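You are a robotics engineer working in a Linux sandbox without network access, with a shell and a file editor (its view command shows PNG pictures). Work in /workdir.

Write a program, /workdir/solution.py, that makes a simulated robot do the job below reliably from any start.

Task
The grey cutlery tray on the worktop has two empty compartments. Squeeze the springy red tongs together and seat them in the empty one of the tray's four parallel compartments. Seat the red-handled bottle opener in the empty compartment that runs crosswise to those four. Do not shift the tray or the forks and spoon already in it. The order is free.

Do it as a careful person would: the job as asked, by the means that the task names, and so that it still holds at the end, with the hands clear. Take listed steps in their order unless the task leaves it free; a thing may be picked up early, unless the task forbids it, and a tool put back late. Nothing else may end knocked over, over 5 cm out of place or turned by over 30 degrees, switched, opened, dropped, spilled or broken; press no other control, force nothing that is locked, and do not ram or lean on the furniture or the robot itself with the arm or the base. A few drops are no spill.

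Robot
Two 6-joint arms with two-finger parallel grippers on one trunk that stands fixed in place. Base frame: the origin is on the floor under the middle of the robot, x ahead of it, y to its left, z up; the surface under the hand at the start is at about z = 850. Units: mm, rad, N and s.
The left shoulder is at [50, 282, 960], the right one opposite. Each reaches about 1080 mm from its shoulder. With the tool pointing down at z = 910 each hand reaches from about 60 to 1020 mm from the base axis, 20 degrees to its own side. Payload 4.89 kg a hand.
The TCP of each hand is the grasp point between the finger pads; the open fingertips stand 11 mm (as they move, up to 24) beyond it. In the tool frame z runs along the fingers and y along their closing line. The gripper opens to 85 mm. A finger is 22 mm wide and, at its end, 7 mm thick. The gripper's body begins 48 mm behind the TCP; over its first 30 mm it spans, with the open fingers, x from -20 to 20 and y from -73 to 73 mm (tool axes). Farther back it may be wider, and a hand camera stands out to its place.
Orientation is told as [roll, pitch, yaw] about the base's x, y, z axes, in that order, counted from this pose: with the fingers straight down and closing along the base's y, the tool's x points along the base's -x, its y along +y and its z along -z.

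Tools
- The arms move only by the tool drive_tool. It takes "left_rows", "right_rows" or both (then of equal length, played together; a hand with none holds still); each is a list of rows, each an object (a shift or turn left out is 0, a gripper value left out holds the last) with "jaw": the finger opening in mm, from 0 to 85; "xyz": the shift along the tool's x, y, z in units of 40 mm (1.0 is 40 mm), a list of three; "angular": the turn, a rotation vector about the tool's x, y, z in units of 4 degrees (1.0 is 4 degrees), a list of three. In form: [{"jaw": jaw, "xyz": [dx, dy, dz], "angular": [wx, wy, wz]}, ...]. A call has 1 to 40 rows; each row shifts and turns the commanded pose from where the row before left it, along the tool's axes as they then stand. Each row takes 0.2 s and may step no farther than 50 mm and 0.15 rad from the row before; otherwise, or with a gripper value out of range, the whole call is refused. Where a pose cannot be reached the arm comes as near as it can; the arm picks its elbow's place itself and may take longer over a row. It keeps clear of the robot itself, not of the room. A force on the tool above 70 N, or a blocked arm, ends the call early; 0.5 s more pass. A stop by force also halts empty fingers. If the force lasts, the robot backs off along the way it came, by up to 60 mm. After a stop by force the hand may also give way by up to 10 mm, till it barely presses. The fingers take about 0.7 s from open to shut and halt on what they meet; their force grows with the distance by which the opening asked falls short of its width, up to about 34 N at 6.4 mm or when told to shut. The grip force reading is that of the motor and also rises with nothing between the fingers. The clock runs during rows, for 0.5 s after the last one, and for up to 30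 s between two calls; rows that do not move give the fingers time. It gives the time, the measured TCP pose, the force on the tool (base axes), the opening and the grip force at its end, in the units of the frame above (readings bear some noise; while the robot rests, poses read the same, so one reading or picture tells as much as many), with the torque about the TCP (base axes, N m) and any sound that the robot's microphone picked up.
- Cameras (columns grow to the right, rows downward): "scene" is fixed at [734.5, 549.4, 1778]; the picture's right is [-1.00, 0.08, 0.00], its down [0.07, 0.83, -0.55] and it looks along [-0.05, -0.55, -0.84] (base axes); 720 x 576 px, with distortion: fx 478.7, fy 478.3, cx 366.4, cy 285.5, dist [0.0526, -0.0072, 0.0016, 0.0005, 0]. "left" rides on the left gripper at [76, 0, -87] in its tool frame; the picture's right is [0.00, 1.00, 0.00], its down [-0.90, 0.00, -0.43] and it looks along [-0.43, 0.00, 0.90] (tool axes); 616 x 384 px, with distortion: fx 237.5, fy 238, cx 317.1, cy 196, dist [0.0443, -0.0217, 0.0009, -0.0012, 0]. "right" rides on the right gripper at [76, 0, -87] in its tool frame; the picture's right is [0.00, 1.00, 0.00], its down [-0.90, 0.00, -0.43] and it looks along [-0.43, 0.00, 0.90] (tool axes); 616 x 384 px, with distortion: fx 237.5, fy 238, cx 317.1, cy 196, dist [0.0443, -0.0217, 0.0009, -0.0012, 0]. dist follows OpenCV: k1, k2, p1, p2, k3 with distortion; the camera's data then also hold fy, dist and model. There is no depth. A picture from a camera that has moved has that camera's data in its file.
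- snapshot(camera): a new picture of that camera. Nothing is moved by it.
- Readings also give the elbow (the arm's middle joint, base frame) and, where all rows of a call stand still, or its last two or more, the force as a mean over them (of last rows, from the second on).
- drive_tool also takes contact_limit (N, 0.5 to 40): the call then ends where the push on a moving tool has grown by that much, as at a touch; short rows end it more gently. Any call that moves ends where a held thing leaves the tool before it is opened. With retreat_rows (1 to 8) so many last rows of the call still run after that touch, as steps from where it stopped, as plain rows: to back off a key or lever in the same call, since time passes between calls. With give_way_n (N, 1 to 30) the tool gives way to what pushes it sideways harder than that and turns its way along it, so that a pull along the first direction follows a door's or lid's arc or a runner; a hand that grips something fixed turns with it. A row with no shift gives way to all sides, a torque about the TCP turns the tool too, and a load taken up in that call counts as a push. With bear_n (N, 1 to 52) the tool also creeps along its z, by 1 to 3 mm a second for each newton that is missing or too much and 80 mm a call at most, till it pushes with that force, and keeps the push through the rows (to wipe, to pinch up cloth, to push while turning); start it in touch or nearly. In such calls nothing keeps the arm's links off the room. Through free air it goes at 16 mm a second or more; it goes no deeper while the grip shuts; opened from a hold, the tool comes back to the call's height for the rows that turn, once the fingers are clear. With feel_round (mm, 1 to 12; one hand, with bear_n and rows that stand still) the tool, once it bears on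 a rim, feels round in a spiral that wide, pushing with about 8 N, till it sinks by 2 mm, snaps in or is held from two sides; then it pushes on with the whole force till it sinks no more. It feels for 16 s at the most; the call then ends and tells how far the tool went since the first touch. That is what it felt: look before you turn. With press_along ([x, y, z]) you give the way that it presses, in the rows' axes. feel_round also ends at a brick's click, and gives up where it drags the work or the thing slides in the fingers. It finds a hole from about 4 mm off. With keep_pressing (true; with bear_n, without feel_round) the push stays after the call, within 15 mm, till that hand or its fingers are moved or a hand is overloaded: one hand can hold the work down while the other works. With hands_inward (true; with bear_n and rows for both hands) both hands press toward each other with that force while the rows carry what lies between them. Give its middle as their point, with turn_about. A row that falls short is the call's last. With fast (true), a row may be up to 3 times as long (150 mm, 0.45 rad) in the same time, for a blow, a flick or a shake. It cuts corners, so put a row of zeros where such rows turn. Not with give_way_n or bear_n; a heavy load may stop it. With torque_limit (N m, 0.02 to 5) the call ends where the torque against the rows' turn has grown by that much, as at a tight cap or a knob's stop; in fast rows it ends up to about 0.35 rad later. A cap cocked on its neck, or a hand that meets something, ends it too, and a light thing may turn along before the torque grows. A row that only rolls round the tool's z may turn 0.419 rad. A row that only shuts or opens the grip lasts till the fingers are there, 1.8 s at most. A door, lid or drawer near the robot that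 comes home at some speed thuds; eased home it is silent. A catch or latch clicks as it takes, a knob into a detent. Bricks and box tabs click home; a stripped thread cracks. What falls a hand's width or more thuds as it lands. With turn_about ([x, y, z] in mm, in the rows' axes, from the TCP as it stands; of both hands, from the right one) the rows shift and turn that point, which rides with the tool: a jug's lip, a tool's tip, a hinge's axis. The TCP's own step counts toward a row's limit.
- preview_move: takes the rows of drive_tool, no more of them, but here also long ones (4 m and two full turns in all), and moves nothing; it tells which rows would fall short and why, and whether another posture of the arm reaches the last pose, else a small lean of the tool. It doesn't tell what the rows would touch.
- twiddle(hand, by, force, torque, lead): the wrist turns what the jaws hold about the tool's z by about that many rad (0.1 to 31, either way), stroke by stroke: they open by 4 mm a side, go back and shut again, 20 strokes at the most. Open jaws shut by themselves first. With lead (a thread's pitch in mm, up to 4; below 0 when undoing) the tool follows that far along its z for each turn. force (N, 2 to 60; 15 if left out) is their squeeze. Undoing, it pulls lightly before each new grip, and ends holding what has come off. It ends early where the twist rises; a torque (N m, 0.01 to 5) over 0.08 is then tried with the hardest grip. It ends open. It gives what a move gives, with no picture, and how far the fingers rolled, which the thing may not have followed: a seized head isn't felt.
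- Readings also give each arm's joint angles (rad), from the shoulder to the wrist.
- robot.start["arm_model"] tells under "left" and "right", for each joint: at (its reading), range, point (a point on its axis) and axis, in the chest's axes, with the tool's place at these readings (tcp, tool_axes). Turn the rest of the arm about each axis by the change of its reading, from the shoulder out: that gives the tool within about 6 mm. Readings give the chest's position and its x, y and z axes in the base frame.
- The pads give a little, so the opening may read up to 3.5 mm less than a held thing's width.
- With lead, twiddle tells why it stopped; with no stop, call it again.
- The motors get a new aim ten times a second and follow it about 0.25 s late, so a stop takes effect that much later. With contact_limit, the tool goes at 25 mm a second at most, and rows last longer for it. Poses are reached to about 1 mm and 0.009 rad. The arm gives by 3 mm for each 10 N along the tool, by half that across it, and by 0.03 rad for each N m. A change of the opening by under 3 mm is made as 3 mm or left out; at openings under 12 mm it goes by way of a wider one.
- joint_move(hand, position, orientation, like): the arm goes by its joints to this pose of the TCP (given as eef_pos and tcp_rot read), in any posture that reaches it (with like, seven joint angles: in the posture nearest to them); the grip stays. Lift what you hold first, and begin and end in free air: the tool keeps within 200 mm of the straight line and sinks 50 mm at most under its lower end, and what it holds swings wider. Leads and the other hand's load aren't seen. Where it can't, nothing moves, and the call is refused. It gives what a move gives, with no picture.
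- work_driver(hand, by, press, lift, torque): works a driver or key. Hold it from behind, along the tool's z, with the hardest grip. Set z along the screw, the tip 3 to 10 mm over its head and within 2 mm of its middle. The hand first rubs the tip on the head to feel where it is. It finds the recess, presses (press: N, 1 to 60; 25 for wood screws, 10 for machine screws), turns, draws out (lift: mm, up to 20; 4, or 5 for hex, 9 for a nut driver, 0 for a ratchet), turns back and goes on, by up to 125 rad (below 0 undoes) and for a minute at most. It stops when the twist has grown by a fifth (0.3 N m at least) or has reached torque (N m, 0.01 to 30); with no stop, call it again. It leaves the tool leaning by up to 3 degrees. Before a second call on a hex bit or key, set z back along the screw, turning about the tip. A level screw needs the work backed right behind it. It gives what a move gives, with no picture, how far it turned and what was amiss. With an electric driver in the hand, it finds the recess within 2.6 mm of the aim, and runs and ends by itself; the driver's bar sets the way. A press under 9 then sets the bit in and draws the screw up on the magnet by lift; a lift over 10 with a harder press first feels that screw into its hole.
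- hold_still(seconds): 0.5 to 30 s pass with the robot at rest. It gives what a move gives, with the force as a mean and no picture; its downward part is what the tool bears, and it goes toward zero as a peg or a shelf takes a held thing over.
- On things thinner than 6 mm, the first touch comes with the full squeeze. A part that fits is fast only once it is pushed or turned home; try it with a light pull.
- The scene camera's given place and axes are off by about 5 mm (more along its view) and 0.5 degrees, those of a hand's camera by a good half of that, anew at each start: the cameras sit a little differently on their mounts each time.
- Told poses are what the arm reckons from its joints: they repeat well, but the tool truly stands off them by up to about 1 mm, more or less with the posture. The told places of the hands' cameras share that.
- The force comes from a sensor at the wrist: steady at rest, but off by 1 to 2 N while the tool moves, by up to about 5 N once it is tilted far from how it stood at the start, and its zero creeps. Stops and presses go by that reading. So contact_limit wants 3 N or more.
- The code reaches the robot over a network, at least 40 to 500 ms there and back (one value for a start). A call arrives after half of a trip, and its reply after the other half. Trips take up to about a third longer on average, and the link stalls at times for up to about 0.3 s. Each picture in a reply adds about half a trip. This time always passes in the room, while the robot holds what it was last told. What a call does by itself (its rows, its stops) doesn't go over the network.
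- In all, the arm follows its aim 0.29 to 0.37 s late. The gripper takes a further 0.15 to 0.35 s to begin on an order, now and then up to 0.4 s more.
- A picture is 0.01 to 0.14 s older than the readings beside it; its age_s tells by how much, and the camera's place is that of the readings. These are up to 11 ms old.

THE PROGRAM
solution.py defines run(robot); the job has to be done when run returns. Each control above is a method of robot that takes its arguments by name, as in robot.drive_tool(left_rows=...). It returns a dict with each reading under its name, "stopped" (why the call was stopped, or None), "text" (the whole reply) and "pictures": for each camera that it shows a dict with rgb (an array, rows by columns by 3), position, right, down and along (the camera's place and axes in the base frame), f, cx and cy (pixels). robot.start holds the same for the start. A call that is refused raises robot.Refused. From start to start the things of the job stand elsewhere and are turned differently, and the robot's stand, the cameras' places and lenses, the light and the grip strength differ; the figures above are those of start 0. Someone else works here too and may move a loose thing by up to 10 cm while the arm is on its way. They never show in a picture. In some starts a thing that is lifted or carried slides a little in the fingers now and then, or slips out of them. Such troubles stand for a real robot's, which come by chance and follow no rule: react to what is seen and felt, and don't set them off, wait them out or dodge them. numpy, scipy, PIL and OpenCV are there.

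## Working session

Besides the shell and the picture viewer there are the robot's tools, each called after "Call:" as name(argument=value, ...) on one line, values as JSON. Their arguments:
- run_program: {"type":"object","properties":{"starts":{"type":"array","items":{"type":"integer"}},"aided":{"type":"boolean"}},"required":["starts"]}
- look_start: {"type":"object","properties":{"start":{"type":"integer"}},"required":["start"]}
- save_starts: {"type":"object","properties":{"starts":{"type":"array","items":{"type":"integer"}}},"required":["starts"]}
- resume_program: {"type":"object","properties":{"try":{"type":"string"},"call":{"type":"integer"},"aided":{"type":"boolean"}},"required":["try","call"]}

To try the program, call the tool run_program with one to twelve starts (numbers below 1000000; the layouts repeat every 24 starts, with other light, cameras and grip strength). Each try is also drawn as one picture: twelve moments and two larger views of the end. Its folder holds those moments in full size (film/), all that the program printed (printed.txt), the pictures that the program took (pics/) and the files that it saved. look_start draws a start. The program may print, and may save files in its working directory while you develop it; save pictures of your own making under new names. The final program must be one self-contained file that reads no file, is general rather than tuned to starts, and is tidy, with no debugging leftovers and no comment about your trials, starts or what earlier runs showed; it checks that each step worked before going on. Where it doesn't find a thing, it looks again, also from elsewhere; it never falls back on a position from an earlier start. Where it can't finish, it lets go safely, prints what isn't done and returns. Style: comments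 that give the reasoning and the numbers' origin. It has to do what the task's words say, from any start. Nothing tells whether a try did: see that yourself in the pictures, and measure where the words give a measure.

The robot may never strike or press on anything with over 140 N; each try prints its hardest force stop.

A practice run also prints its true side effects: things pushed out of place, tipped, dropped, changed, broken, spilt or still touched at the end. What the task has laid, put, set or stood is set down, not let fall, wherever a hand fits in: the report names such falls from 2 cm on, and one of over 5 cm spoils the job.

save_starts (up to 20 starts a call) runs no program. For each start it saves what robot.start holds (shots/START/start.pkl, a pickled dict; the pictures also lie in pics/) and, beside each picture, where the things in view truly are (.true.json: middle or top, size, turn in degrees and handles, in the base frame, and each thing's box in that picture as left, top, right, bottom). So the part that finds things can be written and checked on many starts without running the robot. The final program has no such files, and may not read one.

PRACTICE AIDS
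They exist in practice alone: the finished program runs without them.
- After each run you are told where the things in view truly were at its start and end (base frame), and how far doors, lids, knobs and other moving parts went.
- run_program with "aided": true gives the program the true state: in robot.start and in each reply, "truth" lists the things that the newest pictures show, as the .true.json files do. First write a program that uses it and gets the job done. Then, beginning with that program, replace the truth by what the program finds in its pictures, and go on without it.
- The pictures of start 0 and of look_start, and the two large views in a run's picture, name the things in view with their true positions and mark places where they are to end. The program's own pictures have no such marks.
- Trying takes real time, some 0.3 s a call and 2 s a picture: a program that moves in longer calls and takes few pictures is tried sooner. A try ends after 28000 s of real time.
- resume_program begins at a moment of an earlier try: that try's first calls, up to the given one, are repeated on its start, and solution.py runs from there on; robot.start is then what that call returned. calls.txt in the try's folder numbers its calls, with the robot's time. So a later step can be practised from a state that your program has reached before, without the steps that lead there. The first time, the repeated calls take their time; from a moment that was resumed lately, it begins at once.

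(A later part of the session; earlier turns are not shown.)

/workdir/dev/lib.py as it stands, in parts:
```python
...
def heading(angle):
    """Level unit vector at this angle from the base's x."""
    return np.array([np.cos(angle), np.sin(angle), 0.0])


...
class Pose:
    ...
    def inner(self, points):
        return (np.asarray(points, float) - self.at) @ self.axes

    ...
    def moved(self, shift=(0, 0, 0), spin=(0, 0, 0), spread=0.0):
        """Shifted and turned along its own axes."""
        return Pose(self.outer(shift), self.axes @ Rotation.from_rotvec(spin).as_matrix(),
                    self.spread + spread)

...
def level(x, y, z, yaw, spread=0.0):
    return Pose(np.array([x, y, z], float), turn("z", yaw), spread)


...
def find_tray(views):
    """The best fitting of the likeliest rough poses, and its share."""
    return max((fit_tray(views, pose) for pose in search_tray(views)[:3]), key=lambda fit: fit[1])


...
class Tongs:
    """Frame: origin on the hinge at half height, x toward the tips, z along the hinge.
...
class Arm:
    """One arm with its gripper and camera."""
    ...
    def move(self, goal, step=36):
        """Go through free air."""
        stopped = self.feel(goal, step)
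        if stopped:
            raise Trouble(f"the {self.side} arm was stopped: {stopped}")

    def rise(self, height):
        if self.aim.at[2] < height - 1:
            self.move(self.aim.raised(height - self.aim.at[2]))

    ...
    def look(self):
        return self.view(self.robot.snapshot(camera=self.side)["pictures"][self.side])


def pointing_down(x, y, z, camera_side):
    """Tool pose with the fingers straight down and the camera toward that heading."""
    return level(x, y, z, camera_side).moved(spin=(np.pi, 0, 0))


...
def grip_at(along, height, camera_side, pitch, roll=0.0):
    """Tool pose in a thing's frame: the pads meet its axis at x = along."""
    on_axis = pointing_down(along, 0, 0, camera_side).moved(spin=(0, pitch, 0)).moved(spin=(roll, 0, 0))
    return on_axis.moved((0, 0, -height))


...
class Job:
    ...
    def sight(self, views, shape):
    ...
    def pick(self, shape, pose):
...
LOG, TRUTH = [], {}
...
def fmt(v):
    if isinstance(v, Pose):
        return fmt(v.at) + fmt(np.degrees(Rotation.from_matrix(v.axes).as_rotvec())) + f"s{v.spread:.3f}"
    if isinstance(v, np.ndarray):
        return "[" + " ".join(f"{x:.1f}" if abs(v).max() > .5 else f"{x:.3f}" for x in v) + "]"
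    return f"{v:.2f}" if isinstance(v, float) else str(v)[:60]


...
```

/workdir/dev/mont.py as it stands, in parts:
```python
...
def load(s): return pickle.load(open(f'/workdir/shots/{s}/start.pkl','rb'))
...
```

```bash
cd /workdir/runs; for s in 5 6 7 8 10 11; do echo "== $s"; sed -n '/shut r/,/seated r/p' 013_start$s/notes.txt | sed 's/ s\?-0\.[0-9]* T/ T/; s/stopped in row/row/; s/(right hand): the force on the tool//' | sed -E 's/(held r) [^T]*T/\1 T/; s/\.0,/,/g' | cut -c1-150; done
```

```text
== 5
26 t50 shut r w12.7 g44.8 F[-0.5 -1.8 2.8] M[0.220 -0.010 0.010]
27 t50 held r T[528, -384, 865.0] -92.0 0 share=0.87 off=[-0.1 -0.4 -1.1][0.5 -1.6 0.2]s-0.131
29 t52 held r T[527, -384, 972.0] -92.0 0 share=0.84 off=[0.7 -1.0 -0.3][0.1 -1.2 0.3]s-0.131
35 t76 tray r [559.3 -38.9] 84.69 share=0.00
35 t76 held r T[645, 61, 962.0] -6.0 23 share=0.72 off=[-4.8 1.2 4.5][-0.1 -2.6 -0.2]s-0.136
37 t78 held r T[603, 59, 925.0] -5.0 6 share=0.85 off=[1.1 1.1 0.2][-0.1 1.5 -0.1]s-0.131
39 t83 entered r w12.7 g44.1 F[-0.6 0.0 1.2] M[0.000 -0.090 0.010] stopped=row 11  change
42 t83 trouble l T[601, 59, 908.0] -5.0 2
== 6
20 t52 shut r w12.7 g20.9 F[-0.5 0.8 0.2] M[-0.130 0.000 -0.030]
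21 t52 held r T[522, -337, 865.0] -161.0 0 share=0.85 off=[0.9 0.4 -0.2][-0.7 -1.5 -0.0]s-0.131
23 t54 held r T[522, -336, 972.0] -162.0 0 share=0.83 off=[1.2 0.7 -0.6][-0.1 -1.3 -0.3]s-0.132
27 t61 tray r [709.8 -70.5] -89.97 share=0.96
27 t61 held r T[635, -176, 972.0] -180.0 0 share=0.86 off=[0.7 0.9 -0.3][-0.4 -1.3 -0.2]s-0.132
29 t64 held r T[674, -170, 925.0] -180.0 0 share=0.84 off=[0.4 0.6 -0.4][-0.2 -1.5 -0.2]s-0.132
31 t72 entered r w12.7 g20.5 F[-0.4 0.6 -0.7] M[-0.090 -0.100 0.020] stopped=row 23  change
34 t72 trouble l T[675, -171, 873.0] -179.0 0
== 7
20 t49 shut r w12.9 g22.7 F[-0.9 -0.3 1.9] M[0.190 -0.210 -0.090]
21 t49 held r T[555, -332, 865.0] 90.0 0 share=0.90 off=[-1.9 0.1 0.6][-0.485 -0.356 -0.224]s-0.132
23 t52 held r T[555, -332, 972.0] 90.0 0 share=0.88 off=[-1.6 0.5 0.1][-0.441 -0.169 -0.434]s-0.132
27 t60 tray r [698.6 -40.3] -90.55 share=0.95
27 t60 held r T[625, -143, 972.0] -180.0 0 share=0.88 off=[-1.2 1.1 0.2][-0.5 -0.9 -0.5]s-0.132
29 t62 held r T[665, -138, 924.0] -180.0 0 share=0.90 off=[-0.9 0.5 0.0][-0.316 0.258 -0.317]s-0.131
31 t69 entered r w12.9 g22.1 F[-0.9 -0.3 -0.5] M[0.040 -0.210 0.010] stopped=None
32 t72 straight r w12.9 g23.1 F[-0.6 -0.4 -1.0] M[0.010 -0.220 0.040]
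33 t73 floor r w12.9 g22.7 F[-1.1 -0.2 0.1] M[0.020 -0.240 -0.010] stopped=row 7  changed dz=-0.20
34 t76 open r w33.1 g0.4 F[-1.3 0.3 -0.3] M[-0.010 -0.220 0.010]
38 t83 tray r [698.3 -39.9] -90.72 share=0.97
38 t83 seated r [787.8 -152.8 867.0][-0.3 0.1 176.2]s-0.129 T[712, -141, 893.0] 171.0 23 share=0.33 off=[1.6 9.7 -2.0][0.1 0.2 -3.0]s-0.129
== 8
20 t45 shut r w12.9 g34.1 F[0.9 -1.2 2.1] M[0.060 -0.050 0.020]
21 t45 held r T[509, -397, 865.0] -100.0 0 share=0.87 off=[-0.4 0.6 0.1][-1.1 -1.5 -0.3]s-0.132
23 t47 held r T[509, -397, 971.0] -100.0 0 share=0.86 off=[0.2 0.6 0.6][-1.4 -1.1 -0.4]s-0.131
29 t72 tray r [775.0 -61.5] 97.96 share=0.74
29 t72 held r T[837, 42, 971.0] -7.0 1 share=0.90 off=[1.4 0.4 0.4][-1.2 -1.1 -0.3]s-0.132
31 t74 held r T[796, 43, 923.0] -7.0 1 share=0.85 off=[1.1 0.5 0.1][-1.4 -1.3 -0.2]s-0.132
33 t81 entered r w12.9 g33.9 F[0.0 -0.1 -1.2] M[0.010 0.070 -0.010] stopped=row 23  change
36 t81 trouble l T[796, 43, 874.0] -8.0 1
== 10
20 t51 shut r w12.8 g30.3 F[-0.7 -0.4 3.1] M[0.120 -0.040 -0.040]
21 t51 held r T[554, -514, 865.0] 128.0 0 share=0.88 off=[0.8 -0.9 0.2][-0.258 0.156 -0.157]s-0.131
23 t53 held r T[554, -513, 972.0] 128.0 0 share=0.89 off=[0.2 -0.5 0.3][0.113 -0.093 -0.263]s-0.131
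27 t61 tray r [760.8 -69.4] -89.95 share=0.96
27 t61 held r T[687, -175, 971.0] 180.0 0 share=0.89 off=[-0.257 0.039 0.169][-0.097 0.091 -0.379]s-0.131
29 t63 held r T[727, -169, 924.0] 180.0 0 share=0.92 off=[-0.079 0.237 0.377][-0.066 -0.060 -0.286]s-0.131
31 t70 entered r w12.8 g30.5 F[-0.6 -1.0 -1.0] M[0.140 -0.160 -0.010] stopped=None
32 t73 straight r w12.8 g30.3 F[-0.5 -0.4 -1.1] M[0.060 -0.120 -0.010]
33 t74 floor r w12.8 g30.2 F[-0.2 -0.3 0.8] M[0.050 0.170 0.000] stopped=row 6  changed dz=0.00
34 t77 open r w33.2 g0.4 F[-0.100 0.000 -0.400] M[0.060 -0.070 -0.010]
38 t84 tray r [760.2 -69.6] -90.17 share=0.98
38 t84 seated r [859.5 -162.5 869.6][0.2 1.5 -177.6]s-0.203 T[775, -162, 891.0] -178.0 10 share=0.31 off=[-7.1 -9.4 0.6][-1.0 0.1 2.6]s-0.203
51 t107 shut r w22.1 g30.9 F[-0.6 0.1 -0.4] M[0.000 -0.100 0.000]
52 t107 held r T[543, 203, 862.0] 113.0 5 share=0.97 off=[-0.8 0.0 -1.0][-0.0 0.8 1.9]s0.000
54 t109 held r T[543, 203, 973.0] 113.0 5 share=0.95 off=[-0.8 0.3 -1.0][-0.0 1.6 1.8]s0.000
58 t116 tray r [760.4 -69.3] -90.34 share=0.91
58 t116 held r T[887, -71, 973.0] 92.0 5 share=0.95 off=[-0.3 0.3 -0.6][0.0 0.4 1.6]s0.000
60 t119 held r T[899, -69, 918.0] 91.0 7 share=0.76 off=[0.8 0.0 -0.4][0.0 2.1 0.8]s0.000
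62 t126 entered r w22.1 g30.9 F[-0.7 -0.7 0.4] M[0.200 -0.070 0.020] stopped=None
63 t127 straight r w22.1 g30.9 F[-0.6 -0.9 0.2] M[0.180 -0.070 0.000]
64 t129 floor r w22.1 g31.0 F[-0.9 -1.0 1.3] M[0.150 -0.120 -0.020] stopped=row 6  changed dz=1.49
65 t131 open r w27.9 g0.1 F[-1.7 -0.5 1.4] M[0.140 -0.200 0.000]
69 t138 tray r [762.0 -69.2] -90.08 share=0.90
69 t138 seated r [899.8 -70.5 865.4][-0.1 0.2 91.2]s-0.000 T[899, -71, 866.0] 91.0 0 share=1.00 off=[-1.2 0.2 -0.1][0.1 0.2 1.3]s-0.000
== 11
20 t50 shut r w12.7 g29.9 F[-0.5 0.5 3.5] M[-0.060 0.010 -0.010]
21 t50 held r T[537, -427, 865.0] -103.0 0 share=0.87 off=[1.3 -1.4 0.1][0.0 -1.4 -0.1]s-0.132
23 t53 held r T[537, -427, 972.0] -103.0 0 share=0.90 off=[1.1 -1.1 0.4][-0.5 -1.2 -0.1]s-0.132
28 t77 tray r [583.0 -39.2] 104.52 share=0.98
28 t77 held r T[623, 80, 958.0] 15.0 13 share=0.75 off=[0.196 0.181 0.148][-0.360 -0.111 0.139]s-0.135
30 t80 held r T[587, 65, 914.0] 15.0 7 share=0.89 off=[-4.4 0.3 -0.7][-0.5 3.8 -0.1]s-0.131
32 t88 entered r w12.7 g29.8 F[0.5 0.8 1.9] M[-0.240 0.340 -0.010] stopped=row 22  change
35 t88 trouble l T[592, 67, 869.0] 15.0 0
```

```bash
cd /workdir/runs; cat > ../dev/calls.py <<'E'
import pickle,sys,numpy as np
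r,a,b=sys.argv[1],int(sys.argv[2]),int(sys.argv[3])
side=sys.argv[4] if len(sys.argv)>4 else 'right'
for e in pickle.load(open(f'/workdir/runs/{r}/log.pkl','rb')):
    if e[0]=='call' and a<=e[1]<=b:
        d=e[3];T={t['name']:t for t in d.get('truth',[]) or [] if 'centre' in t}
        g=lambda k:d.get(side+'_'+k)
        o=f"{e[1]} {e[2][:5]} "
        if 't' in d:o+=f"t{d['t']} {g('eef_pos')} {g('tcp_rot')} q7 {g('joint angles')[-1]} w{g('grip_width')} g{g('gripper_force')} F{g('contact_force')} M{g('moment')} {d.get('stopped') or ''} {d.get('sound','')}"
        for k in('tongs',):
            if k in T:o+=f" T{T[k]['centre']} {T[k]['yaw']} {T[k]['tilt']}"
        print(o)
E
python3 ../dev/calls.py 013_start5 28 39; echo; python3 ../dev/calls.py 013_start11 22 32; echo;  python3 ../dev/calls.py 013_start6 30 31; python3 ../dev/calls.py 013_start8 32 33; sed -n 28,36p 013_start5/calls.txt | cut -c1-200
```

```text
28 drive t51.8 [524.8, -348.9, 989.9] [-0.002, 0.3, 1.67] q7 -1.658 w12.7 g44.4 F[-0.6, -0.7, -2.0] M[0.11, -0.11, 0.0]   T[527.0, -384.0, 972.0] -92.0 0
29 snaps  T[527.0, -384.0, 972.0] -92.0 0
30 drive t53.4 [524.9, -348.9, 989.8] [-0.002, 0.3, 1.67] q7 -1.658 w12.7 g44.5 F[-0.3, -1.3, -1.8] M[0.19, -0.07, -0.02]   T[527.0, -384.0, 972.0] -92.0 0
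31 drive t62.1 [525.3, -349.1, 989.6] [0.002, 0.304, -3.089] q7 2.927 w12.7 g44.5 F[0.2, -0.4, -1.5] M[0.06, 0.07, 0.0]   T[562.0, -349.0, 972.0] -4.0 0
32 drive t63.2 [525.2, -349.0, 989.5] [0.002, 0.302, -3.087] q7 2.925 w12.7 g45.2 F[0.5, -0.6, -2.0] M[0.08, 0.09, 0.0]   T[562.0, -348.0, 972.0] -4.0 0
33 drive t72.0 [590.5, -39.6, 990.2] [0.003, 0.297, 1.658] q7 -1.126 w12.7 g43.8 F[-0.6, -0.9, -1.2] M[0.16, -0.1, 0.0]   T[591.0, -73.0, 961.0] -93.0 24
34 drive t75.7 [611.2, 60.8, 990.5] [0.004, 0.302, -3.091] q7 -2.627 w12.7 g44.2 F[-1.3, -2.0, -0.1] M[-0.01, -0.03, -0.17]   T[645.0, 61.0, 962.0] -6.0 23
35 snaps  T[645.0, 61.0, 962.0] -6.0 23
36 drive t78.2 [567.4, 58.5, 943.5] [-0.004, 0.311, -3.094] q7 -2.59 w12.7 g44.0 F[0.3, -0.2, 1.3] M[0.04, -0.34, -0.01]   T[603.0, 59.0, 925.0] -5.0 6
37 snaps  T[603.0, 59.0, 925.0] -5.0 6
38 drive t79.8 [567.4, 58.4, 943.6] [-0.004, 0.311, -3.094] q7 -2.592 w12.7 g43.8 F[0.0, 0.4, 1.0] M[-0.02, -0.32, -0.03]   T[603.0, 59.0, 925.0] -5.0 6
39 drive t82.6 [566.5, 59.0, 921.2] [-0.004, 0.311, -3.096] q7 -2.588 w12.7 g44.1 F[-0.6, 0.0, 1.2] M[0.0, -0.09, 0.01] stopped in row 11 (right hand): the force on the tool changed by as much as was asked; the commanded pose now lies on the row's line, as far along as the tool got  T[601.0, 59.0, 908.0] -5.0 2

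22 drive t53.1 [542.4, -391.0, 989.0] [-0.001, 0.299, 1.468] q7 -1.538 w12.7 g30.0 F[0.2, 1.0, -1.4] M[-0.03, 0.03, -0.02]   T[537.0, -427.0, 972.0] -103.0 0
23 snaps  T[537.0, -427.0, 972.0] -103.0 0
24 drive t55.4 [542.4, -391.0, 989.0] [-0.001, 0.299, 1.468] q7 -1.538 w12.7 g30.4 F[0.1, 1.1, -1.4] M[-0.05, 0.03, -0.02]   T[537.0, -427.0, 972.0] -103.0 0
25 drive t63.9 [543.2, -390.9, 989.2] [0.0, 0.3, -2.745] q7 2.445 w12.7 g30.3 F[1.2, 0.7, -0.4] M[-0.12, 0.25, 0.02]   T[575.0, -380.0, 967.0] 16.0 5
26 drive t72.9 [582.0, -41.8, 989.0] [0.002, 0.299, 1.993] q7 -1.459 w12.7 g30.7 F[0.2, 1.5, -0.7] M[-0.08, 0.09, -0.04]   T[593.0, -71.0, 961.0] -73.0 11
27 drive t76.9 [594.9, 71.2, 989.3] [0.002, 0.304, -2.745] q7 -2.971 w12.7 g30.1 F[0.3, 1.1, -0.3] M[-0.19, 0.13, -0.01]   T[623.0, 80.0, 958.0] 15.0 13
28 snaps  T[623.0, 80.0, 958.0] 15.0 13
29 drive t80.0 [558.0, 55.4, 941.0] [-0.002, 0.297, -2.745] q7 -2.96 w12.7 g29.9 F[0.6, 0.5, -0.4] M[-0.09, 0.17, 0.04]   T[587.0, 65.0, 914.0] 15.0 7
30 snaps  T[587.0, 65.0, 914.0] 15.0 7
31 drive t82.2 [562.2, 57.2, 941.2] [-0.002, 0.297, -2.745] q7 -2.962 w12.7 g30.3 F[0.6, 0.8, -0.8] M[-0.13, 0.15, 0.01]   T[591.0, 67.0, 914.0] 15.0 7
32 drive t87.5 [562.9, 58.0, 892.5] [-0.002, 0.304, -2.747] q7 -2.96 w12.7 g29.8 F[0.5, 0.8, 1.9] M[-0.24, 0.34, -0.01] stopped in row 22 (right hand): the force on the tool changed by as much as was asked; the commanded pose now lies on the row's line, as far along as the tool got  T[592.0, 67.0, 869.0] 15.0 0

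30 drive t66.3 [708.9, -167.2, 941.9] [-0.002, 0.302, 0.143] q7 0.031 w12.7 g21.1 F[-0.9, 0.0, -1.1] M[0.01, -0.16, 0.0]   T[674.0, -170.0, 925.0] -179.0 0
31 drive t71.9 [709.6, -167.5, 890.6] [-0.002, 0.302, 0.143] q7 0.03 w12.7 g20.5 F[-0.4, 0.6, -0.7] M[-0.09, -0.1, 0.02] stopped in row 23 (right hand): the force on the tool changed by as much as was asked; the commanded pose now lies on the row's line, as far along as the tool got  T[675.0, -171.0, 874.0] -179.0 0
32 drive t75.8 [760.2, 44.8, 941.1] [-0.003, 0.299, 3.141] q7 -2.695 w12.9 g33.8 F[0.1, 0.2, -1.9] M[-0.03, 0.02, -0.01]   T[796.0, 43.0, 923.0] -7.0 1
33 drive t80.9 [760.9, 45.2, 891.3] [-0.003, 0.303, 3.138] q7 -2.693 w12.9 g33.9 F[0.0, -0.1, -1.2] M[0.01, 0.07, -0.01] stopped in row 23 (right hand): the force on the tool changed by as much as was asked; the commanded pose now lies on the row's line, as far along as the tool got  T[796.0, 43.0, 874.0] -8.0 1
28 51.8 s drive_tool
29 51.9 s snapshot
30 53.4 s drive_tool
31 62.1 s drive_tool
32 63.2 s drive_tool
33 72.0 s drive_tool
34 75.7 s drive_tool
35 75.7 s snapshot
36 78.2 s drive_tool
```

View /workdir/runs/013_start5/film.png

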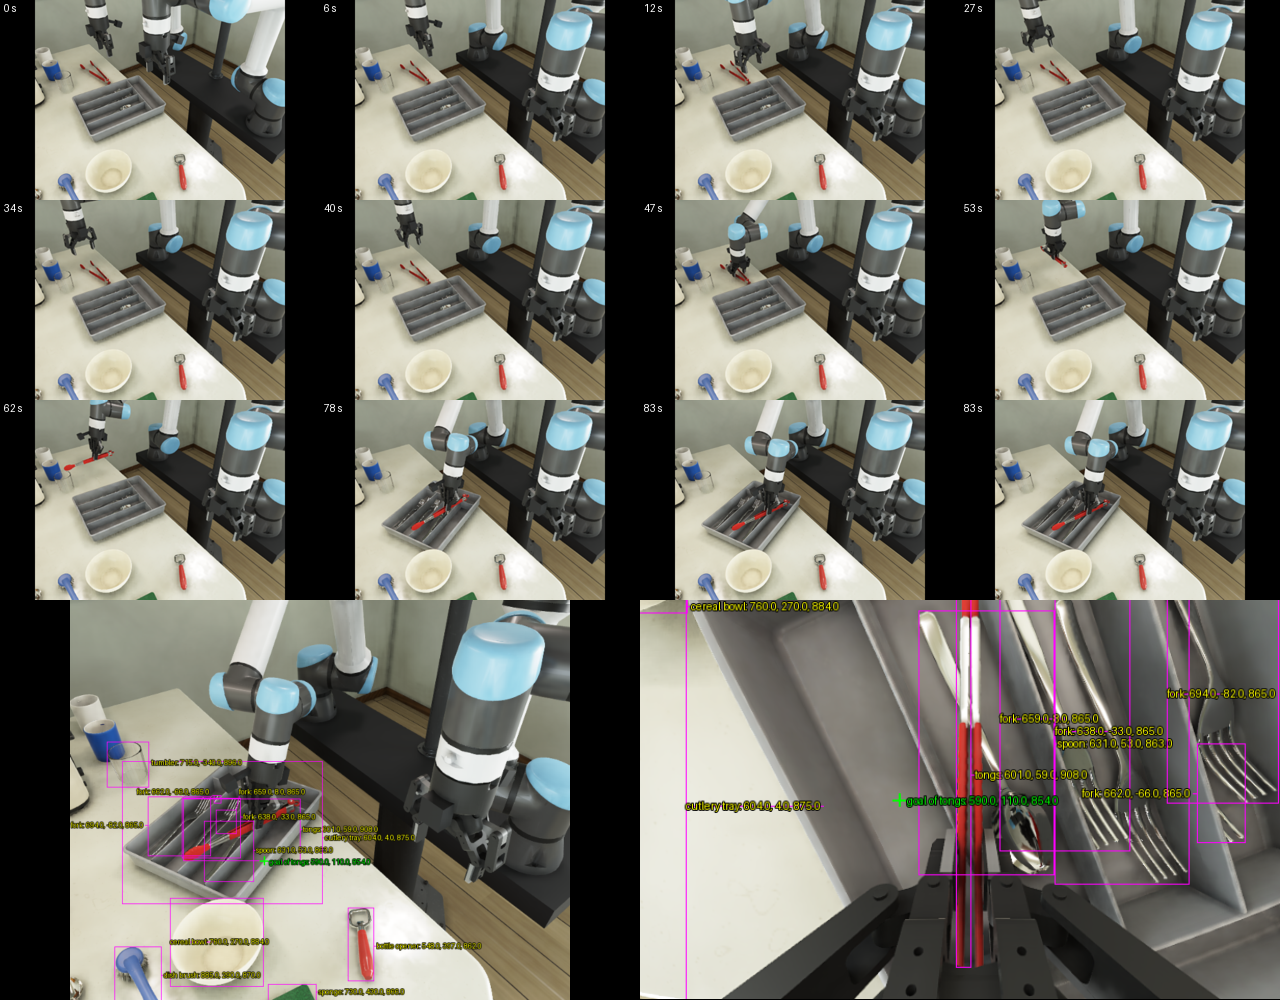

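```bash
cd /workdir/dev; cat > x1.py <<'E'

def _run(robot):
    job = Job(robot)
    job.tray = find_tray(job.first)[0]; job.lane = 3; job.surveyed = set(job.arms)
    arm = job.arms[1]
    S = 98 if int(robot.start["right_eef_pos"][0] * 10) % 2 else 122
    Tongs.grips = [(0.0, grip_at(S, 18, 0, 0.3))]; Tongs.open_to = 60
    pose, q = job.sight(job.first, Tongs)
    base = {}
    sj = arm.set_jaw
    def set_jaw(w):
        if w == 0:
            d = robot.hold_still(seconds=3); base["F"], base["M"] = np.array(d["right_contact_force"]), np.array(d["right_moment"])
        sj(w)
    arm.set_jaw = set_jaw
    job.pick(Tongs, pose)
    last = [None]
    def rel():
        t = TRUTH["tongs"]; f = level(*arm.tool.at, arm.tool.yaw); c = f.inner(t["centre"])
        v = np.array([c[0], c[2], t["tilt"]])
        if last[0] is None or abs(v - last[0]).max() > 1.8:
            print(f"t{TRUTH['t']:.0f}{fmt(v)}w{arm.opening}", end=" "); last[0] = v; arm.look()
    print("S", S, "g", arm.squeeze); rel()
    arm.rise(1080); rel()
    d = robot.hold_still(seconds=3); F, M = np.array(d["right_contact_force"]) - base["F"], np.array(d["right_moment"]) - base["M"]
    print("dF", F[2], "dM", M @ heading(arm.tool.yaw + np.pi / 2), end=" "); rel()
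    a = replace(arm.aim, at=np.array([530, -420, 1080.])); b = replace(a, at=np.array([530, -270, 1080.]))
    try:
        for i in range(24):
            arm.move((a, b)[i % 2]); rel()
    except Trouble as e:
        print(e, TRUTH["tongs"])
    print("end", TRUTH["t"])
E
cat lib.py x1.py > ../solution.py
```

```text
(no output)
```

Call:
run_program(starts=[5,11,29,35,12,13], aided=true)

```text
start 5: the program crashed; ended at 40 s after 23 calls; force stops 0; side effects: none; picture: runs/014_start5/film.png
truly, at the start (base frame, mm): tongs middle [545.0, -383.0, 865.0], turned -84.0 degrees; cutlery tray top [606.0, 60.0, 854.0], turned 85.0 degrees; bottle opener middle [548.0, 397.0, 862.0], turned -124.0 degrees; cutlery tray top [427.0, -27.0, 854.0], turned 85.0 degrees; fork middle [579.0, -129.0, 865.0], turned 175.0 degrees; fork middle [598.0, -159.0, 865.0], turned 175.0 degrees; fork middle [575.0, -88.0, 865.0], turned 175.0 degrees; fork middle [613.0, -64.0, 865.0], turned 175.0 degrees; cutlery tray middle [564.0, -39.0, 875.0], turned 85.0 degrees; spoon middle [612.0, -10.0, 863.0], turned 177.0 degrees; tumbler middle [715.0, -340.0, 896.0], turned -90.0 degrees; cereal bowl middle [760.0, 270.0, 884.0], turned -90.0 degrees; toaster cancel button middle [825.0, -340.0, 888.0], slid to -0.0 (shut 0.0, open 2.0); sponge middle [730.0, 430.0, 866.0]; toaster browning dial middle [821.0, -400.0, 888.0], turned to 100.0 degrees (shut 0.0, open 250.0)
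truly, at the end (base frame, mm): tongs middle [552.0, -361.0, 879.0], turned -88.0 degrees; cutlery tray top [606.0, 60.0, 854.0], turned 85.0 degrees; bottle opener middle [548.0, 397.0, 862.0], turned -124.0 degrees; cutlery tray top [427.0, -27.0, 854.0], turned 85.0 degrees; tumbler middle [715.0, -340.0, 896.0], turned -90.0 degrees; mug middle [725.0, -510.0, 897.0], turned -110.0 degrees; fork middle [598.0, -159.0, 865.0], turned 175.0 degrees; fork middle [579.0, -129.0, 865.0], turned 175.0 degrees; toaster browning dial middle [821.0, -400.0, 888.0], turned to 100.0 degrees (shut 0.0, open 250.0); sponge middle [730.0, 430.0, 866.0]; toaster cancel button middle [825.0, -340.0, 888.0], slid to -0.0 (shut 0.0, open 2.0); fork middle [575.0, -88.0, 865.0], turned 175.0 degrees; slice of bread middle [709.0, 660.0, 863.0]; fork middle [613.0, -64.0, 865.0], turned 175.0 degrees; side plate middle [710.0, 660.0, 860.0], turned -90.0 degrees; cutlery tray middle [564.0, -39.0, 875.0], turned 85.0 degrees
truly, parts that move: toaster cancel button slides from 0 (shut) to 2 (open) mm: -0 at the start, -0 to -0 on the way, -0 at the end; toaster browning dial turns from 0 (shut) to 250 (open) degrees: 100 at the start, 100 to 100 on the way, 100 at the end; toaster lever slides from 0 (shut) to 76 (open) mm: -0 at the start, -0 to -0 on the way, -0 at the end
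S 122 g 45.3
t37[6.1 -18.4 0.0]w11.9 STOP 23 stopped in row 8 (right hand): the held thing left the tool; the commanded pose is now the measured one
Traceback (most recent call last):
  File "solution.py", line 907, in run
    _run(Spy(robot))
    ~~~~^^^^^^^^^^^^
  File "solution.py", line 933, in _run
    arm.rise(1080); rel()
    ~~~~~~~~^^^^^^
  File "solution.py", line 587, in rise
    self.move(self.aim.raised(height - self.aim.at[2]))
    ~~~~~~~~~^^^^^^^^^^^^^^^^^^^^^^^^^^^^^^^^^^^^^^^^^^
  File "solution.py", line 583, in move
    raise Trouble(f"the {self.side} arm was stopped: {stopped}")
<run_path>.Trouble: the right arm was stopped: stopped in row 8 (right hand): the held thing left the tool; the commanded pose is now the measured one

start 11: the program ran to its end; ended at 101 s after 47 calls; force stops 0; side effects: tongs is still touched; tongs/arm is still touched; picture: runs/014_start11/film.png
truly, at the start (base frame, mm): tongs middle [556.0, -429.0, 865.0], turned -96.0 degrees; cutlery tray top [590.0, 67.0, 854.0], turned 105.0 degrees; bottle opener middle [524.0, 459.0, 862.0], turned -16.0 degrees; cutlery tray top [450.0, -75.0, 854.0], turned 105.0 degrees; cereal bowl middle [710.0, 270.0, 884.0], turned -90.0 degrees; fork middle [628.0, -119.0, 865.0], turned -165.0 degrees; fork middle [657.0, -141.0, 865.0], turned -165.0 degrees; fork middle [611.0, -83.0, 865.0], turned -165.0 degrees; tumbler middle [665.0, -340.0, 896.0], turned -90.0 degrees; cutlery tray middle [584.0, -40.0, 875.0], turned 105.0 degrees; fork middle [638.0, -47.0, 865.0], turned -165.0 degrees; spoon middle [619.0, 3.0, 863.0], turned -163.0 degrees; sponge middle [680.0, 430.0, 866.0]; toaster cancel button middle [775.0, -340.0, 888.0],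 slid to -0.0 (shut 0.0, open 2.0); dish brush middle [835.0, 290.0, 870.0], turned -87.0 degrees; toaster browning dial middle [771.0, -400.0, 888.0], turned to 100.0 degrees (shut 0.0, open 250.0)
truly, at the end (base frame, mm): tongs middle [525.0, -298.0, 1045.0], turned -103.0 degrees; cutlery tray top [590.0, 67.0, 854.0], turned 105.0 degrees; bottle opener middle [524.0, 459.0, 862.0], turned -16.0 degrees; cutlery tray top [450.0, -75.0, 854.0], turned 105.0 degrees; tumbler middle [665.0, -340.0, 896.0], turned -90.0 degrees; fork middle [657.0, -141.0, 865.0], turned -165.0 degrees; fork middle [628.0, -119.0, 865.0], turned -165.0 degrees; fork middle [611.0, -83.0, 865.0], turned -165.0 degrees; sponge middle [680.0, 430.0, 866.0]; cutlery tray middle [584.0, -40.0, 875.0], turned 105.0 degrees; toaster cancel button middle [775.0, -340.0, 888.0], slid to -0.0 (shut 0.0, open 2.0); fork middle [638.0, -47.0, 865.0], turned -165.0 degrees; mug middle [675.0, -510.0, 897.0], turned -110.0 degrees; toaster browning dial middle [771.0, -400.0, 888.0], turned to 100.0 degrees (shut 0.0, open 250.0); spoon middle [619.0, 3.0, 863.0], turned -163.0 degrees; slice of bread middle [659.0, 660.0, 863.0]
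truly, parts that move: toaster cancel button slides from 0 (shut) to 2 (open) mm: -0 at the start, -0 to -0 on the way, -0 at the end; toaster browning dial turns from 0 (shut) to 250 (open) degrees: 100 at the start, 100 to 100 on the way, 100 at the end; toaster lever slides from 0 (shut) to 76 (open) mm: -0 at the start, -0 to -0 on the way, -0 at the end
S 98 g 30.4
t36[37.5 -17.9 0.0]w12.7 t39[36.2 -21.9 4.0]w12.7 dF -1.7 dM 0.06468300662642942 t54[35.3 -24.0 6.0]w12.7 t62[33.9 -26.9 8.0]w12.7 t65[31.6 -31.0 12.0]w12.7 t68[29.2 -34.2 16.0]w12.7 end 101.2

start 29: the program ran to its end; ended at 52 s after 23 calls; force stops 0; side effects: none; picture: runs/014_start29/film.png
truly, at the start (base frame, mm): tongs middle [545.0, -383.0, 865.0], turned -84.0 degrees; cutlery tray top [606.0, 60.0, 854.0], turned 85.0 degrees; bottle opener middle [548.0, 397.0, 862.0], turned -124.0 degrees; cutlery tray top [427.0, -27.0, 854.0], turned 85.0 degrees; fork middle [598.0, -159.0, 865.0], turned 175.0 degrees; fork middle [579.0, -129.0, 865.0], turned 175.0 degrees; fork middle [575.0, -88.0, 865.0], turned 175.0 degrees; tumbler middle [715.0, -340.0, 896.0], turned -90.0 degrees; fork middle [613.0, -64.0, 865.0], turned 175.0 degrees; cutlery tray middle [564.0, -39.0, 875.0], turned 85.0 degrees; spoon middle [612.0, -10.0, 863.0], turned 177.0 degrees; toaster cancel button middle [825.0, -340.0, 888.0], slid to -0.0 (shut 0.0, open 2.0); toaster browning dial middle [821.0, -400.0, 888.0], turned to 100.0 degrees (shut 0.0, open 250.0); mug middle [725.0, -510.0, 897.0], turned -110.0 degrees; cereal bowl middle [760.0, 270.0, 884.0], turned -90.0 degrees; toaster lever middle [931.0, -370.0, 976.0], slid to -0.0 (shut 0.0, open 76.0)
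truly, at the end (base frame, mm): tongs middle [533.0, -407.0, 879.0], turned -77.0 degrees; cutlery tray top [606.0, 60.0, 854.0], turned 85.0 degrees; bottle opener middle [548.0, 397.0, 862.0], turned -124.0 degrees; cutlery tray top [427.0, -27.0, 854.0], turned 85.0 degrees; tumbler middle [715.0, -340.0, 896.0], turned -90.0 degrees; mug middle [725.0, -510.0, 897.0], turned -110.0 degrees; fork middle [598.0, -159.0, 865.0], turned 175.0 degrees; toaster browning dial middle [821.0, -400.0, 888.0], turned to 100.0 degrees (shut 0.0, open 250.0); sponge middle [730.0, 430.0, 866.0]; toaster cancel button middle [825.0, -340.0, 888.0], slid to -0.0 (shut 0.0, open 2.0); fork middle [579.0, -129.0, 865.0], turned 175.0 degrees; mug middle [730.0, -690.0, 897.0], turned -75.0 degrees; slice of bread middle [709.0, 660.0, 863.0]; side plate middle [710.0, 660.0, 860.0], turned -90.0 degrees; fork middle [575.0, -88.0, 865.0], turned 175.0 degrees; cereal bowl middle [760.0, 270.0, 884.0], turned -90.0 degrees
truly, parts that move: toaster cancel button slides from 0 (shut) to 2 (open) mm: -0 at the start, -0 to -0 on the way, -0 at the end; toaster browning dial turns from 0 (shut) to 250 (open) degrees: 100 at the start, 100 to 100 on the way, 100 at the end; toaster lever slides from 0 (shut) to 76 (open) mm: -0 at the start, -0 to -0 on the way, -0 at the end
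S 98 g 34.3
t35[39.6 -17.0 0.0]w13.2 dF -2.2 dM -0.033238136396642165 STOP 23 stopped in row 6 (right hand): the held thing left the tool; the commanded pose is now the measured one
the right arm was stopped: stopped in row 6 (right hand): the held thing left the tool; the commanded pose is now the measured one {'name': 'tongs', 'centre': [533.0, -406.0, 871.0], 'size': [269.0, 45.0, 30.0], 'yaw': -77.0, 'tilt': 3, 'foot_top_z': [850.0, 893.0], 'handles': [[512.0, -378.0, 873.0]]}
end 52.2

start 35: the program ran to its end; ended at 96 s after 42 calls; force stops 0; side effects: tongs is still touched; tongs/arm is still touched; picture: runs/014_start35/film.png
truly, at the start (base frame, mm): tongs middle [556.0, -428.0, 865.0], turned -96.0 degrees; cutlery tray top [590.0, 67.0, 854.0], turned 105.0 degrees; bottle opener middle [524.0, 459.0, 862.0], turned -16.0 degrees; cutlery tray top [450.0, -75.0, 854.0], turned 105.0 degrees; fork middle [628.0, -119.0, 865.0], turned -165.0 degrees; fork middle [611.0, -83.0, 865.0], turned -165.0 degrees; fork middle [657.0, -141.0, 865.0], turned -165.0 degrees; cutlery tray middle [584.0, -40.0, 875.0], turned 105.0 degrees; cereal bowl middle [710.0, 270.0, 884.0], turned -90.0 degrees; fork middle [638.0, -46.0, 865.0], turned -165.0 degrees; spoon middle [619.0, 3.0, 863.0], turned -163.0 degrees; tumbler middle [665.0, -340.0, 896.0], turned -90.0 degrees; sponge middle [680.0, 430.0, 866.0]; dish brush middle [835.0, 290.0, 870.0], turned -87.0 degrees; toaster browning dial middle [772.0, -400.0, 888.0], turned to 100.0 degrees (shut 0.0, open 250.0); sink plug middle [810.0, 480.0, 863.0], turned -90.0 degrees
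truly, at the end (base frame, mm): tongs middle [524.0, -300.0, 1062.0], turned -103.0 degrees; cutlery tray top [590.0, 67.0, 854.0], turned 105.0 degrees; bottle opener middle [524.0, 459.0, 862.0], turned -16.0 degrees; cutlery tray top [450.0, -75.0, 854.0], turned 105.0 degrees; tumbler middle [665.0, -340.0, 896.0], turned -90.0 degrees; fork middle [657.0, -141.0, 865.0], turned -165.0 degrees; fork middle [628.0, -119.0, 865.0], turned -165.0 degrees; fork middle [611.0, -83.0, 865.0], turned -165.0 degrees; sponge middle [680.0, 430.0, 866.0]; toaster cancel button middle [775.0, -340.0, 888.0], slid to -0.0 (shut 0.0, open 2.0); cutlery tray middle [584.0, -40.0, 875.0], turned 105.0 degrees; fork middle [638.0, -46.0, 865.0], turned -165.0 degrees; mug middle [675.0, -510.0, 897.0], turned -110.0 degrees; toaster browning dial middle [772.0, -400.0, 888.0], turned to 100.0 degrees (shut 0.0, open 250.0); spoon middle [619.0, 3.0, 863.0], turned -163.0 degrees; slice of bread middle [659.0, 660.0, 863.0]
truly, parts that move: toaster browning dial turns from 0 (shut) to 250 (open) degrees: 100 at the start, 100 to 100 on the way, 100 at the end; toaster lever slides from 0 (shut) to 76 (open) mm: -0 at the start, -0 to -0 on the way, -0 at the end; toaster cancel button slides from 0 (shut) to 2 (open) mm: -0 at the start, -0 to -0 on the way, -0 at the end
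S 98 g 23.2
t34[30.2 -17.6 0.0]w12.9 dF -2.0 dM 0.07270893898704135 end 95.5

start 12: the program ran to its end; ended at 95 s after 42 calls; force stops 0; side effects: tongs is still touched; tongs/arm is still touched; picture: runs/014_start12/film.png
truly, at the start (base frame, mm): tongs middle [463.0, -437.0, 865.0], turned -113.0 degrees; cutlery tray top [737.0, -108.0, 854.0], turned 8.0 degrees; bottle opener middle [520.0, 226.0, 862.0], turned -37.0 degrees; cutlery tray top [612.0, 48.0, 854.0], turned 8.0 degrees; fork middle [522.0, -149.0, 865.0], turned 98.0 degrees; fork middle [547.0, -124.0, 865.0], turned 98.0 degrees; fork middle [618.0, -142.0, 865.0], turned 98.0 degrees; fork middle [585.0, -110.0, 865.0], turned 98.0 degrees; cereal bowl middle [760.0, 220.0, 884.0], turned -90.0 degrees; cutlery tray middle [631.0, -89.0, 875.0], turned 8.0 degrees; tumbler middle [715.0, -390.0, 896.0], turned -90.0 degrees; spoon middle [670.0, -129.0, 863.0], turned 100.0 degrees; sponge middle [730.0, 380.0, 866.0]; toaster cancel button middle [825.0, -390.0, 888.0], slid to -0.0 (shut 0.0, open 2.0); mug middle [725.0, -560.0, 897.0], turned -110.0 degrees; dish brush middle [885.0, 240.0, 870.0], turned -87.0 degrees
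truly, at the end (base frame, mm): tongs middle [516.0, -298.0, 1062.0], turned -120.0 degrees; cutlery tray top [737.0, -108.0, 854.0], turned 8.0 degrees; bottle opener middle [520.0, 226.0, 862.0], turned -37.0 degrees; cutlery tray top [612.0, 48.0, 854.0], turned 8.0 degrees; fork middle [522.0, -149.0, 865.0], turned 98.0 degrees; fork middle [547.0, -124.0, 865.0], turned 98.0 degrees; fork middle [618.0, -142.0, 865.0], turned 98.0 degrees; fork middle [585.0, -110.0, 865.0], turned 98.0 degrees; tumbler middle [715.0, -390.0, 896.0], turned -90.0 degrees; cutlery tray middle [631.0, -89.0, 875.0], turned 8.0 degrees; spoon middle [670.0, -129.0, 863.0], turned 100.0 degrees; sponge middle [730.0, 380.0, 866.0]; slice of bread middle [709.0, 610.0, 863.0]; side plate middle [710.0, 610.0, 860.0], turned -90.0 degrees; toaster cancel button middle [825.0, -390.0, 888.0], slid to -0.0 (shut 0.0, open 2.0); mug middle [725.0, -560.0, 897.0], turned -110.0 degrees
truly, parts that move: toaster cancel button slides from 0 (shut) to 2 (open) mm: -0 at the start, -0 to -0 on the way, -0 at the end; toaster browning dial turns from 0 (shut) to 250 (open) degrees: 100 at the start, 100 to 100 on the way, 100 at the end
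S 98 g 29.5
t34[31.6 -18.1 0.0]w12.7 dF -2.0999999999999996 dM -0.020269031090944457 end 94.4

start 13: the program ran to its end; ended at 86 s after 43 calls; force stops 0; side effects: tongs is still touched; tongs/arm is still touched; picture: runs/014_start13/film.png
truly, at the start (base frame, mm): tongs middle [514.0, -355.0, 865.0], turned 150.0 degrees; cutlery tray top [550.0, -194.0, 854.0], turned -88.0 degrees; bottle opener middle [574.0, 288.0, 862.0], turned 10.0 degrees; cutlery tray top [717.0, -85.0, 854.0], turned -88.0 degrees; tumbler middle [715.0, -390.0, 896.0], turned -90.0 degrees; fork middle [529.0, 23.0, 865.0], turned 2.0 degrees; fork middle [552.0, -4.0, 865.0], turned 2.0 degrees; fork middle [562.0, -44.0, 865.0], turned 2.0 degrees; spoon middle [535.0, -126.0, 863.0], turned 4.0 degrees; fork middle [527.0, -73.0, 865.0], turned 2.0 degrees; cutlery tray middle [579.0, -91.0, 875.0], turned -88.0 degrees; cereal bowl middle [760.0, 220.0, 884.0], turned -90.0 degrees; toaster cancel button middle [825.0, -390.0, 888.0], slid to -0.0 (shut 0.0, open 2.0); mug middle [725.0, -560.0, 897.0], turned -110.0 degrees; toaster browning dial middle [821.0, -450.0, 888.0], turned to 100.0 degrees (shut 0.0, open 250.0); toaster lever middle [931.0, -420.0, 976.0], slid to -0.0 (shut 0.0, open 76.0)
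truly, at the end (base frame, mm): tongs middle [523.0, -263.0, 1062.0], turned 142.0 degrees; cutlery tray top [550.0, -194.0, 854.0], turned -88.0 degrees; bottle opener middle [574.0, 288.0, 862.0], turned 10.0 degrees; cutlery tray top [717.0, -85.0, 854.0], turned -88.0 degrees; spoon middle [535.0, -126.0, 863.0], turned 4.0 degrees; cutlery tray middle [579.0, -91.0, 875.0], turned -88.0 degrees; fork middle [527.0, -73.0, 865.0], turned 2.0 degrees; tumbler middle [715.0, -390.0, 896.0], turned -90.0 degrees; fork middle [562.0, -44.0, 865.0], turned 2.0 degrees; fork middle [552.0, -4.0, 865.0], turned 2.0 degrees; sponge middle [730.0, 380.0, 866.0]; slice of bread middle [709.0, 610.0, 863.0]; fork middle [529.0, 23.0, 865.0], turned 2.0 degrees; side plate middle [710.0, 610.0, 860.0], turned -90.0 degrees; toaster cancel button middle [825.0, -390.0, 888.0], slid to -0.0 (shut 0.0, open 2.0); mug middle [725.0, -560.0, 897.0], turned -110.0 degrees
truly, parts that move: toaster cancel button slides from 0 (shut) to 2 (open) mm: -0 at the start, -0 to -0 on the way, -0 at the end; toaster browning dial turns from 0 (shut) to 250 (open) degrees: 100 at the start, 100 to 100 on the way, 100 at the end; toaster lever slides from 0 (shut) to 76 (open) mm: -0 at the start, -0 to -0 on the way, -0 at the end
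S 122 g 32.0
t31[11.5 -17.7 0.0]w12.0 dF -1.5 dM 0.025965732928373952 t84[9.6 -17.9 0.0]w12.0 end 86.4
```

```bash
cd /workdir/runs; ls 014_start5/film 014_start29/film | tr '\n' ' '; python3 ../dev/calls.py 014_start5 22 24; python3 ../dev/calls.py 014_start29 21 24; python3 - <<'E'
import cv2,numpy as np
a=[cv2.imread(f'014_start{s}/film.png')[600:] for s in (5,29)]
cv2.imwrite('../dev/m1.png',np.vstack(a))
E
```

```text
014_start29/film: 00_0s.png 01_7s.png 02_7s.png 03_14s.png 04_19s.png 05_27s.png 06_27s.png 07_35s.png 08_41s.png 09_48s.png 10_48s.png 11_52s.png  014_start5/film: 00_0s.png 01_7s.png 02_7s.png 03_13s.png 04_19s.png 05_19s.png 06_25s.png 07_25s.png 08_31s.png 09_37s.png 10_37s.png 11_40s.png 22 snaps  T[528.0, -384.0, 865.0] -92.0 0
23 drive t39.7 [528.2, -378.0, 1081.0] [0.002, 0.304, 1.672] q7 -1.723 w1.1 g1.8 F[-0.2, -1.2, -0.3] M[0.12, -0.04, 0.0] stopped in row 8 (right hand): the held thing left the tool; the commanded pose is now the measured one  T[552.0, -363.0, 881.0] -88.0 7
21 drive t48.0 [529.8, -420.3, 1079.1] [-0.004, 0.3, 1.665] q7 -1.815 w13.2 g35.3 F[0.4, 0.1, -0.4] M[0.07, 0.08, -0.05]   T[532.0, -460.0, 1062.0] -92.0 0
22 drive t50.3 [530.2, -270.0, 1079.2] [-0.004, 0.3, 1.665] q7 -1.482 w13.2 g34.6 F[0.3, -0.5, -0.7] M[0.14, 0.05, -0.03]   T[532.0, -310.0, 1062.0] -92.0 0
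23 drive t52.2 [529.9, -420.1, 1079.4] [0.002, 0.298, 1.667] q7 -1.815 w0.0 g16.7 F[0.3, 0.4, 0.7] M[-0.05, 0.06, -0.01] stopped in row 6 (right hand): the held thing left the tool; the commanded pose is now the measured one  T[533.0, -406.0, 871.0] -77.0 3
```

View /workdir/dev/m1.png

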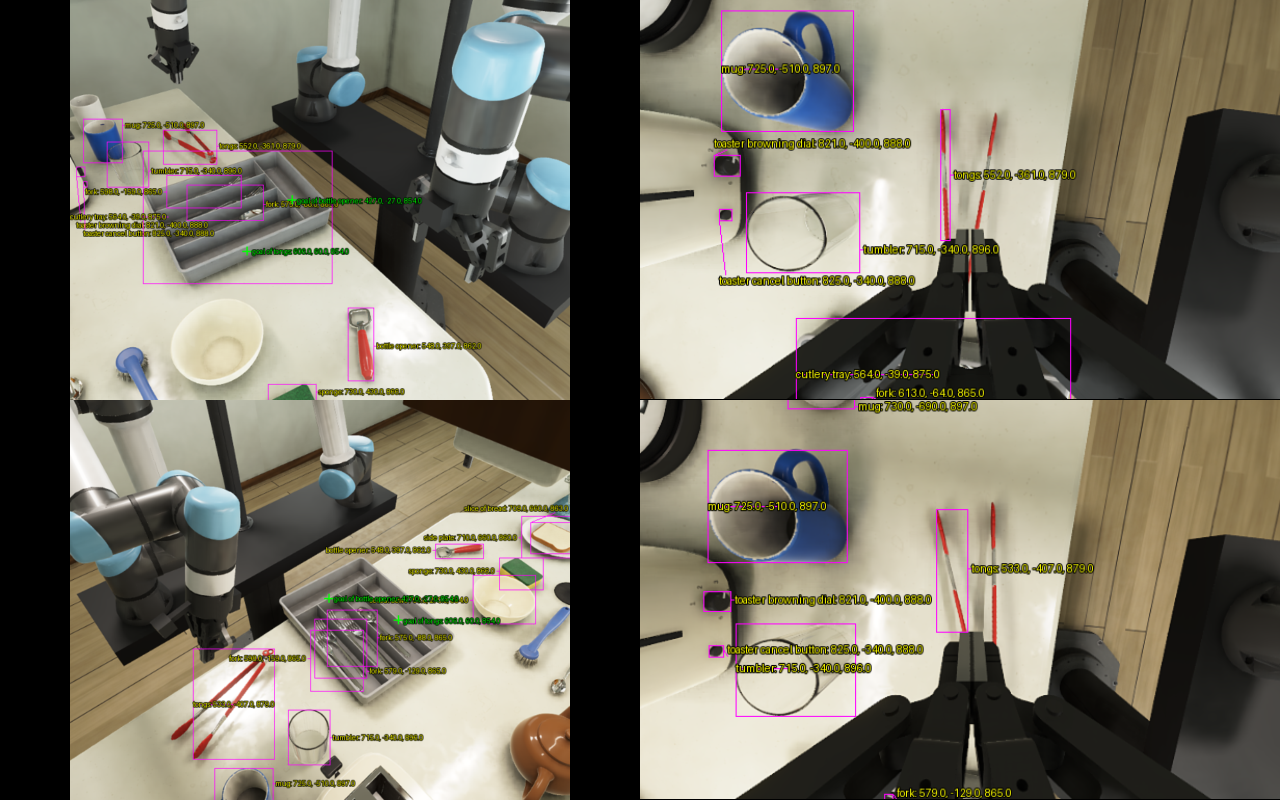

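```bash
cd /workdir/dev; cat > x2.py <<'E'

def _run(robot):
    arm = Arm(robot, "right")
    arm.set_jaw(85); arm.look()
    for i in range(2):
        robot.hold_still(seconds=1); print(TRUTH["tongs"])
    t = TRUTH["tongs"]; c = np.array(t["centre"]); y = np.radians(t["yaw"])
    for side, pitch, h in ((0, 0, 1030), (np.pi / 2, 0, 1000), (-np.pi / 2, -0.5, 990), (np.pi / 2, -0.5, 990)):
        arm.move(pointing_down(c[0], c[1], h, y + side).moved((-20, 0, 0)).moved(spin=(0, pitch, 0))); arm.look()
    print(TRUTH["tongs"])
E
cat lib.py x2.py > ../solution.py
```

```text
(no output)
```

Call:
resume_program(try="014_start5", call=23, aided=true)

```text
start 5: the program ran to its end; ended at 71 s after 13 calls; force stops 0; side effects: none; picture: runs/015_start5/film.png
truly, at the start (base frame, mm): tongs middle [545.0, -383.0, 865.0], turned -84.0 degrees; cutlery tray top [606.0, 60.0, 854.0], turned 85.0 degrees; bottle opener middle [548.0, 397.0, 862.0], turned -124.0 degrees; cutlery tray top [427.0, -27.0, 854.0], turned 85.0 degrees; fork middle [579.0, -129.0, 865.0], turned 175.0 degrees; fork middle [598.0, -159.0, 865.0], turned 175.0 degrees; fork middle [575.0, -88.0, 865.0], turned 175.0 degrees; fork middle [613.0, -64.0, 865.0], turned 175.0 degrees; cutlery tray middle [564.0, -39.0, 875.0], turned 85.0 degrees; spoon middle [612.0, -10.0, 863.0], turned 177.0 degrees; tumbler middle [715.0, -340.0, 896.0], turned -90.0 degrees; cereal bowl middle [760.0, 270.0, 884.0], turned -90.0 degrees; toaster cancel button middle [825.0, -340.0, 888.0], slid to -0.0 (shut 0.0, open 2.0); sponge middle [730.0, 430.0, 866.0]; toaster browning dial middle [821.0, -400.0, 888.0], turned to 100.0 degrees (shut 0.0, open 250.0)
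truly, at the end (base frame, mm): tongs middle [552.0, -358.0, 865.0], turned -88.0 degrees; cutlery tray top [606.0, 60.0, 854.0], turned 85.0 degrees; bottle opener middle [548.0, 397.0, 862.0], turned -124.0 degrees; cutlery tray top [427.0, -27.0, 854.0], turned 85.0 degrees; tumbler middle [715.0, -340.0, 896.0], turned -90.0 degrees; fork middle [598.0, -159.0, 865.0], turned 175.0 degrees; mug middle [725.0, -510.0, 897.0], turned -110.0 degrees; fork middle [579.0, -129.0, 865.0], turned 175.0 degrees; fork middle [575.0, -88.0, 865.0], turned 175.0 degrees; toaster browning dial middle [821.0, -400.0, 888.0], turned to 100.0 degrees (shut 0.0, open 250.0); toaster cancel button middle [825.0, -340.0, 888.0], slid to -0.0 (shut 0.0, open 2.0); fork middle [613.0, -64.0, 865.0], turned 175.0 degrees; cutlery tray middle [564.0, -39.0, 875.0], turned 85.0 degrees; sponge middle [730.0, 430.0, 866.0]; spoon middle [612.0, -10.0, 863.0], turned 177.0 degrees; slice of bread middle [709.0, 660.0, 863.0]
truly, parts that move: toaster cancel button slides from 0 (shut) to 2 (open) mm: -0 at the start, -0 to -0 on the way, -0 at the end; toaster browning dial turns from 0 (shut) to 250 (open) degrees: 100 at the start, 100 to 100 on the way, 100 at the end; toaster lever slides from 0 (shut) to 76 (open) mm: -0 at the start, -0 to -0 on the way, -0 at the end
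{'name': 'tongs', 'centre': [552.0, -358.0, 865.0], 'size': [269.0, 45.0, 30.0], 'yaw': -88.0, 'tilt': 0, 'foot_top_z': [850.0, 880.0], 'handles': [[536.0, -327.0, 865.0]]}
{'name': 'tongs', 'centre': [552.0, -358.0, 865.0], 'size': [269.0, 45.0, 30.0], 'yaw': -88.0, 'tilt': 0, 'foot_top_z': [850.0, 880.0], 'handles': [[536.0, -327.0, 865.0]]}
{'name': 'tongs', 'centre': [552.0, -358.0, 865.0], 'size': [269.0, 45.0, 30.0], 'yaw': -88.0, 'tilt': 0, 'foot_top_z': [850.0, 880.0], 'handles': [[536.0, -327.0, 865.0]]}
```

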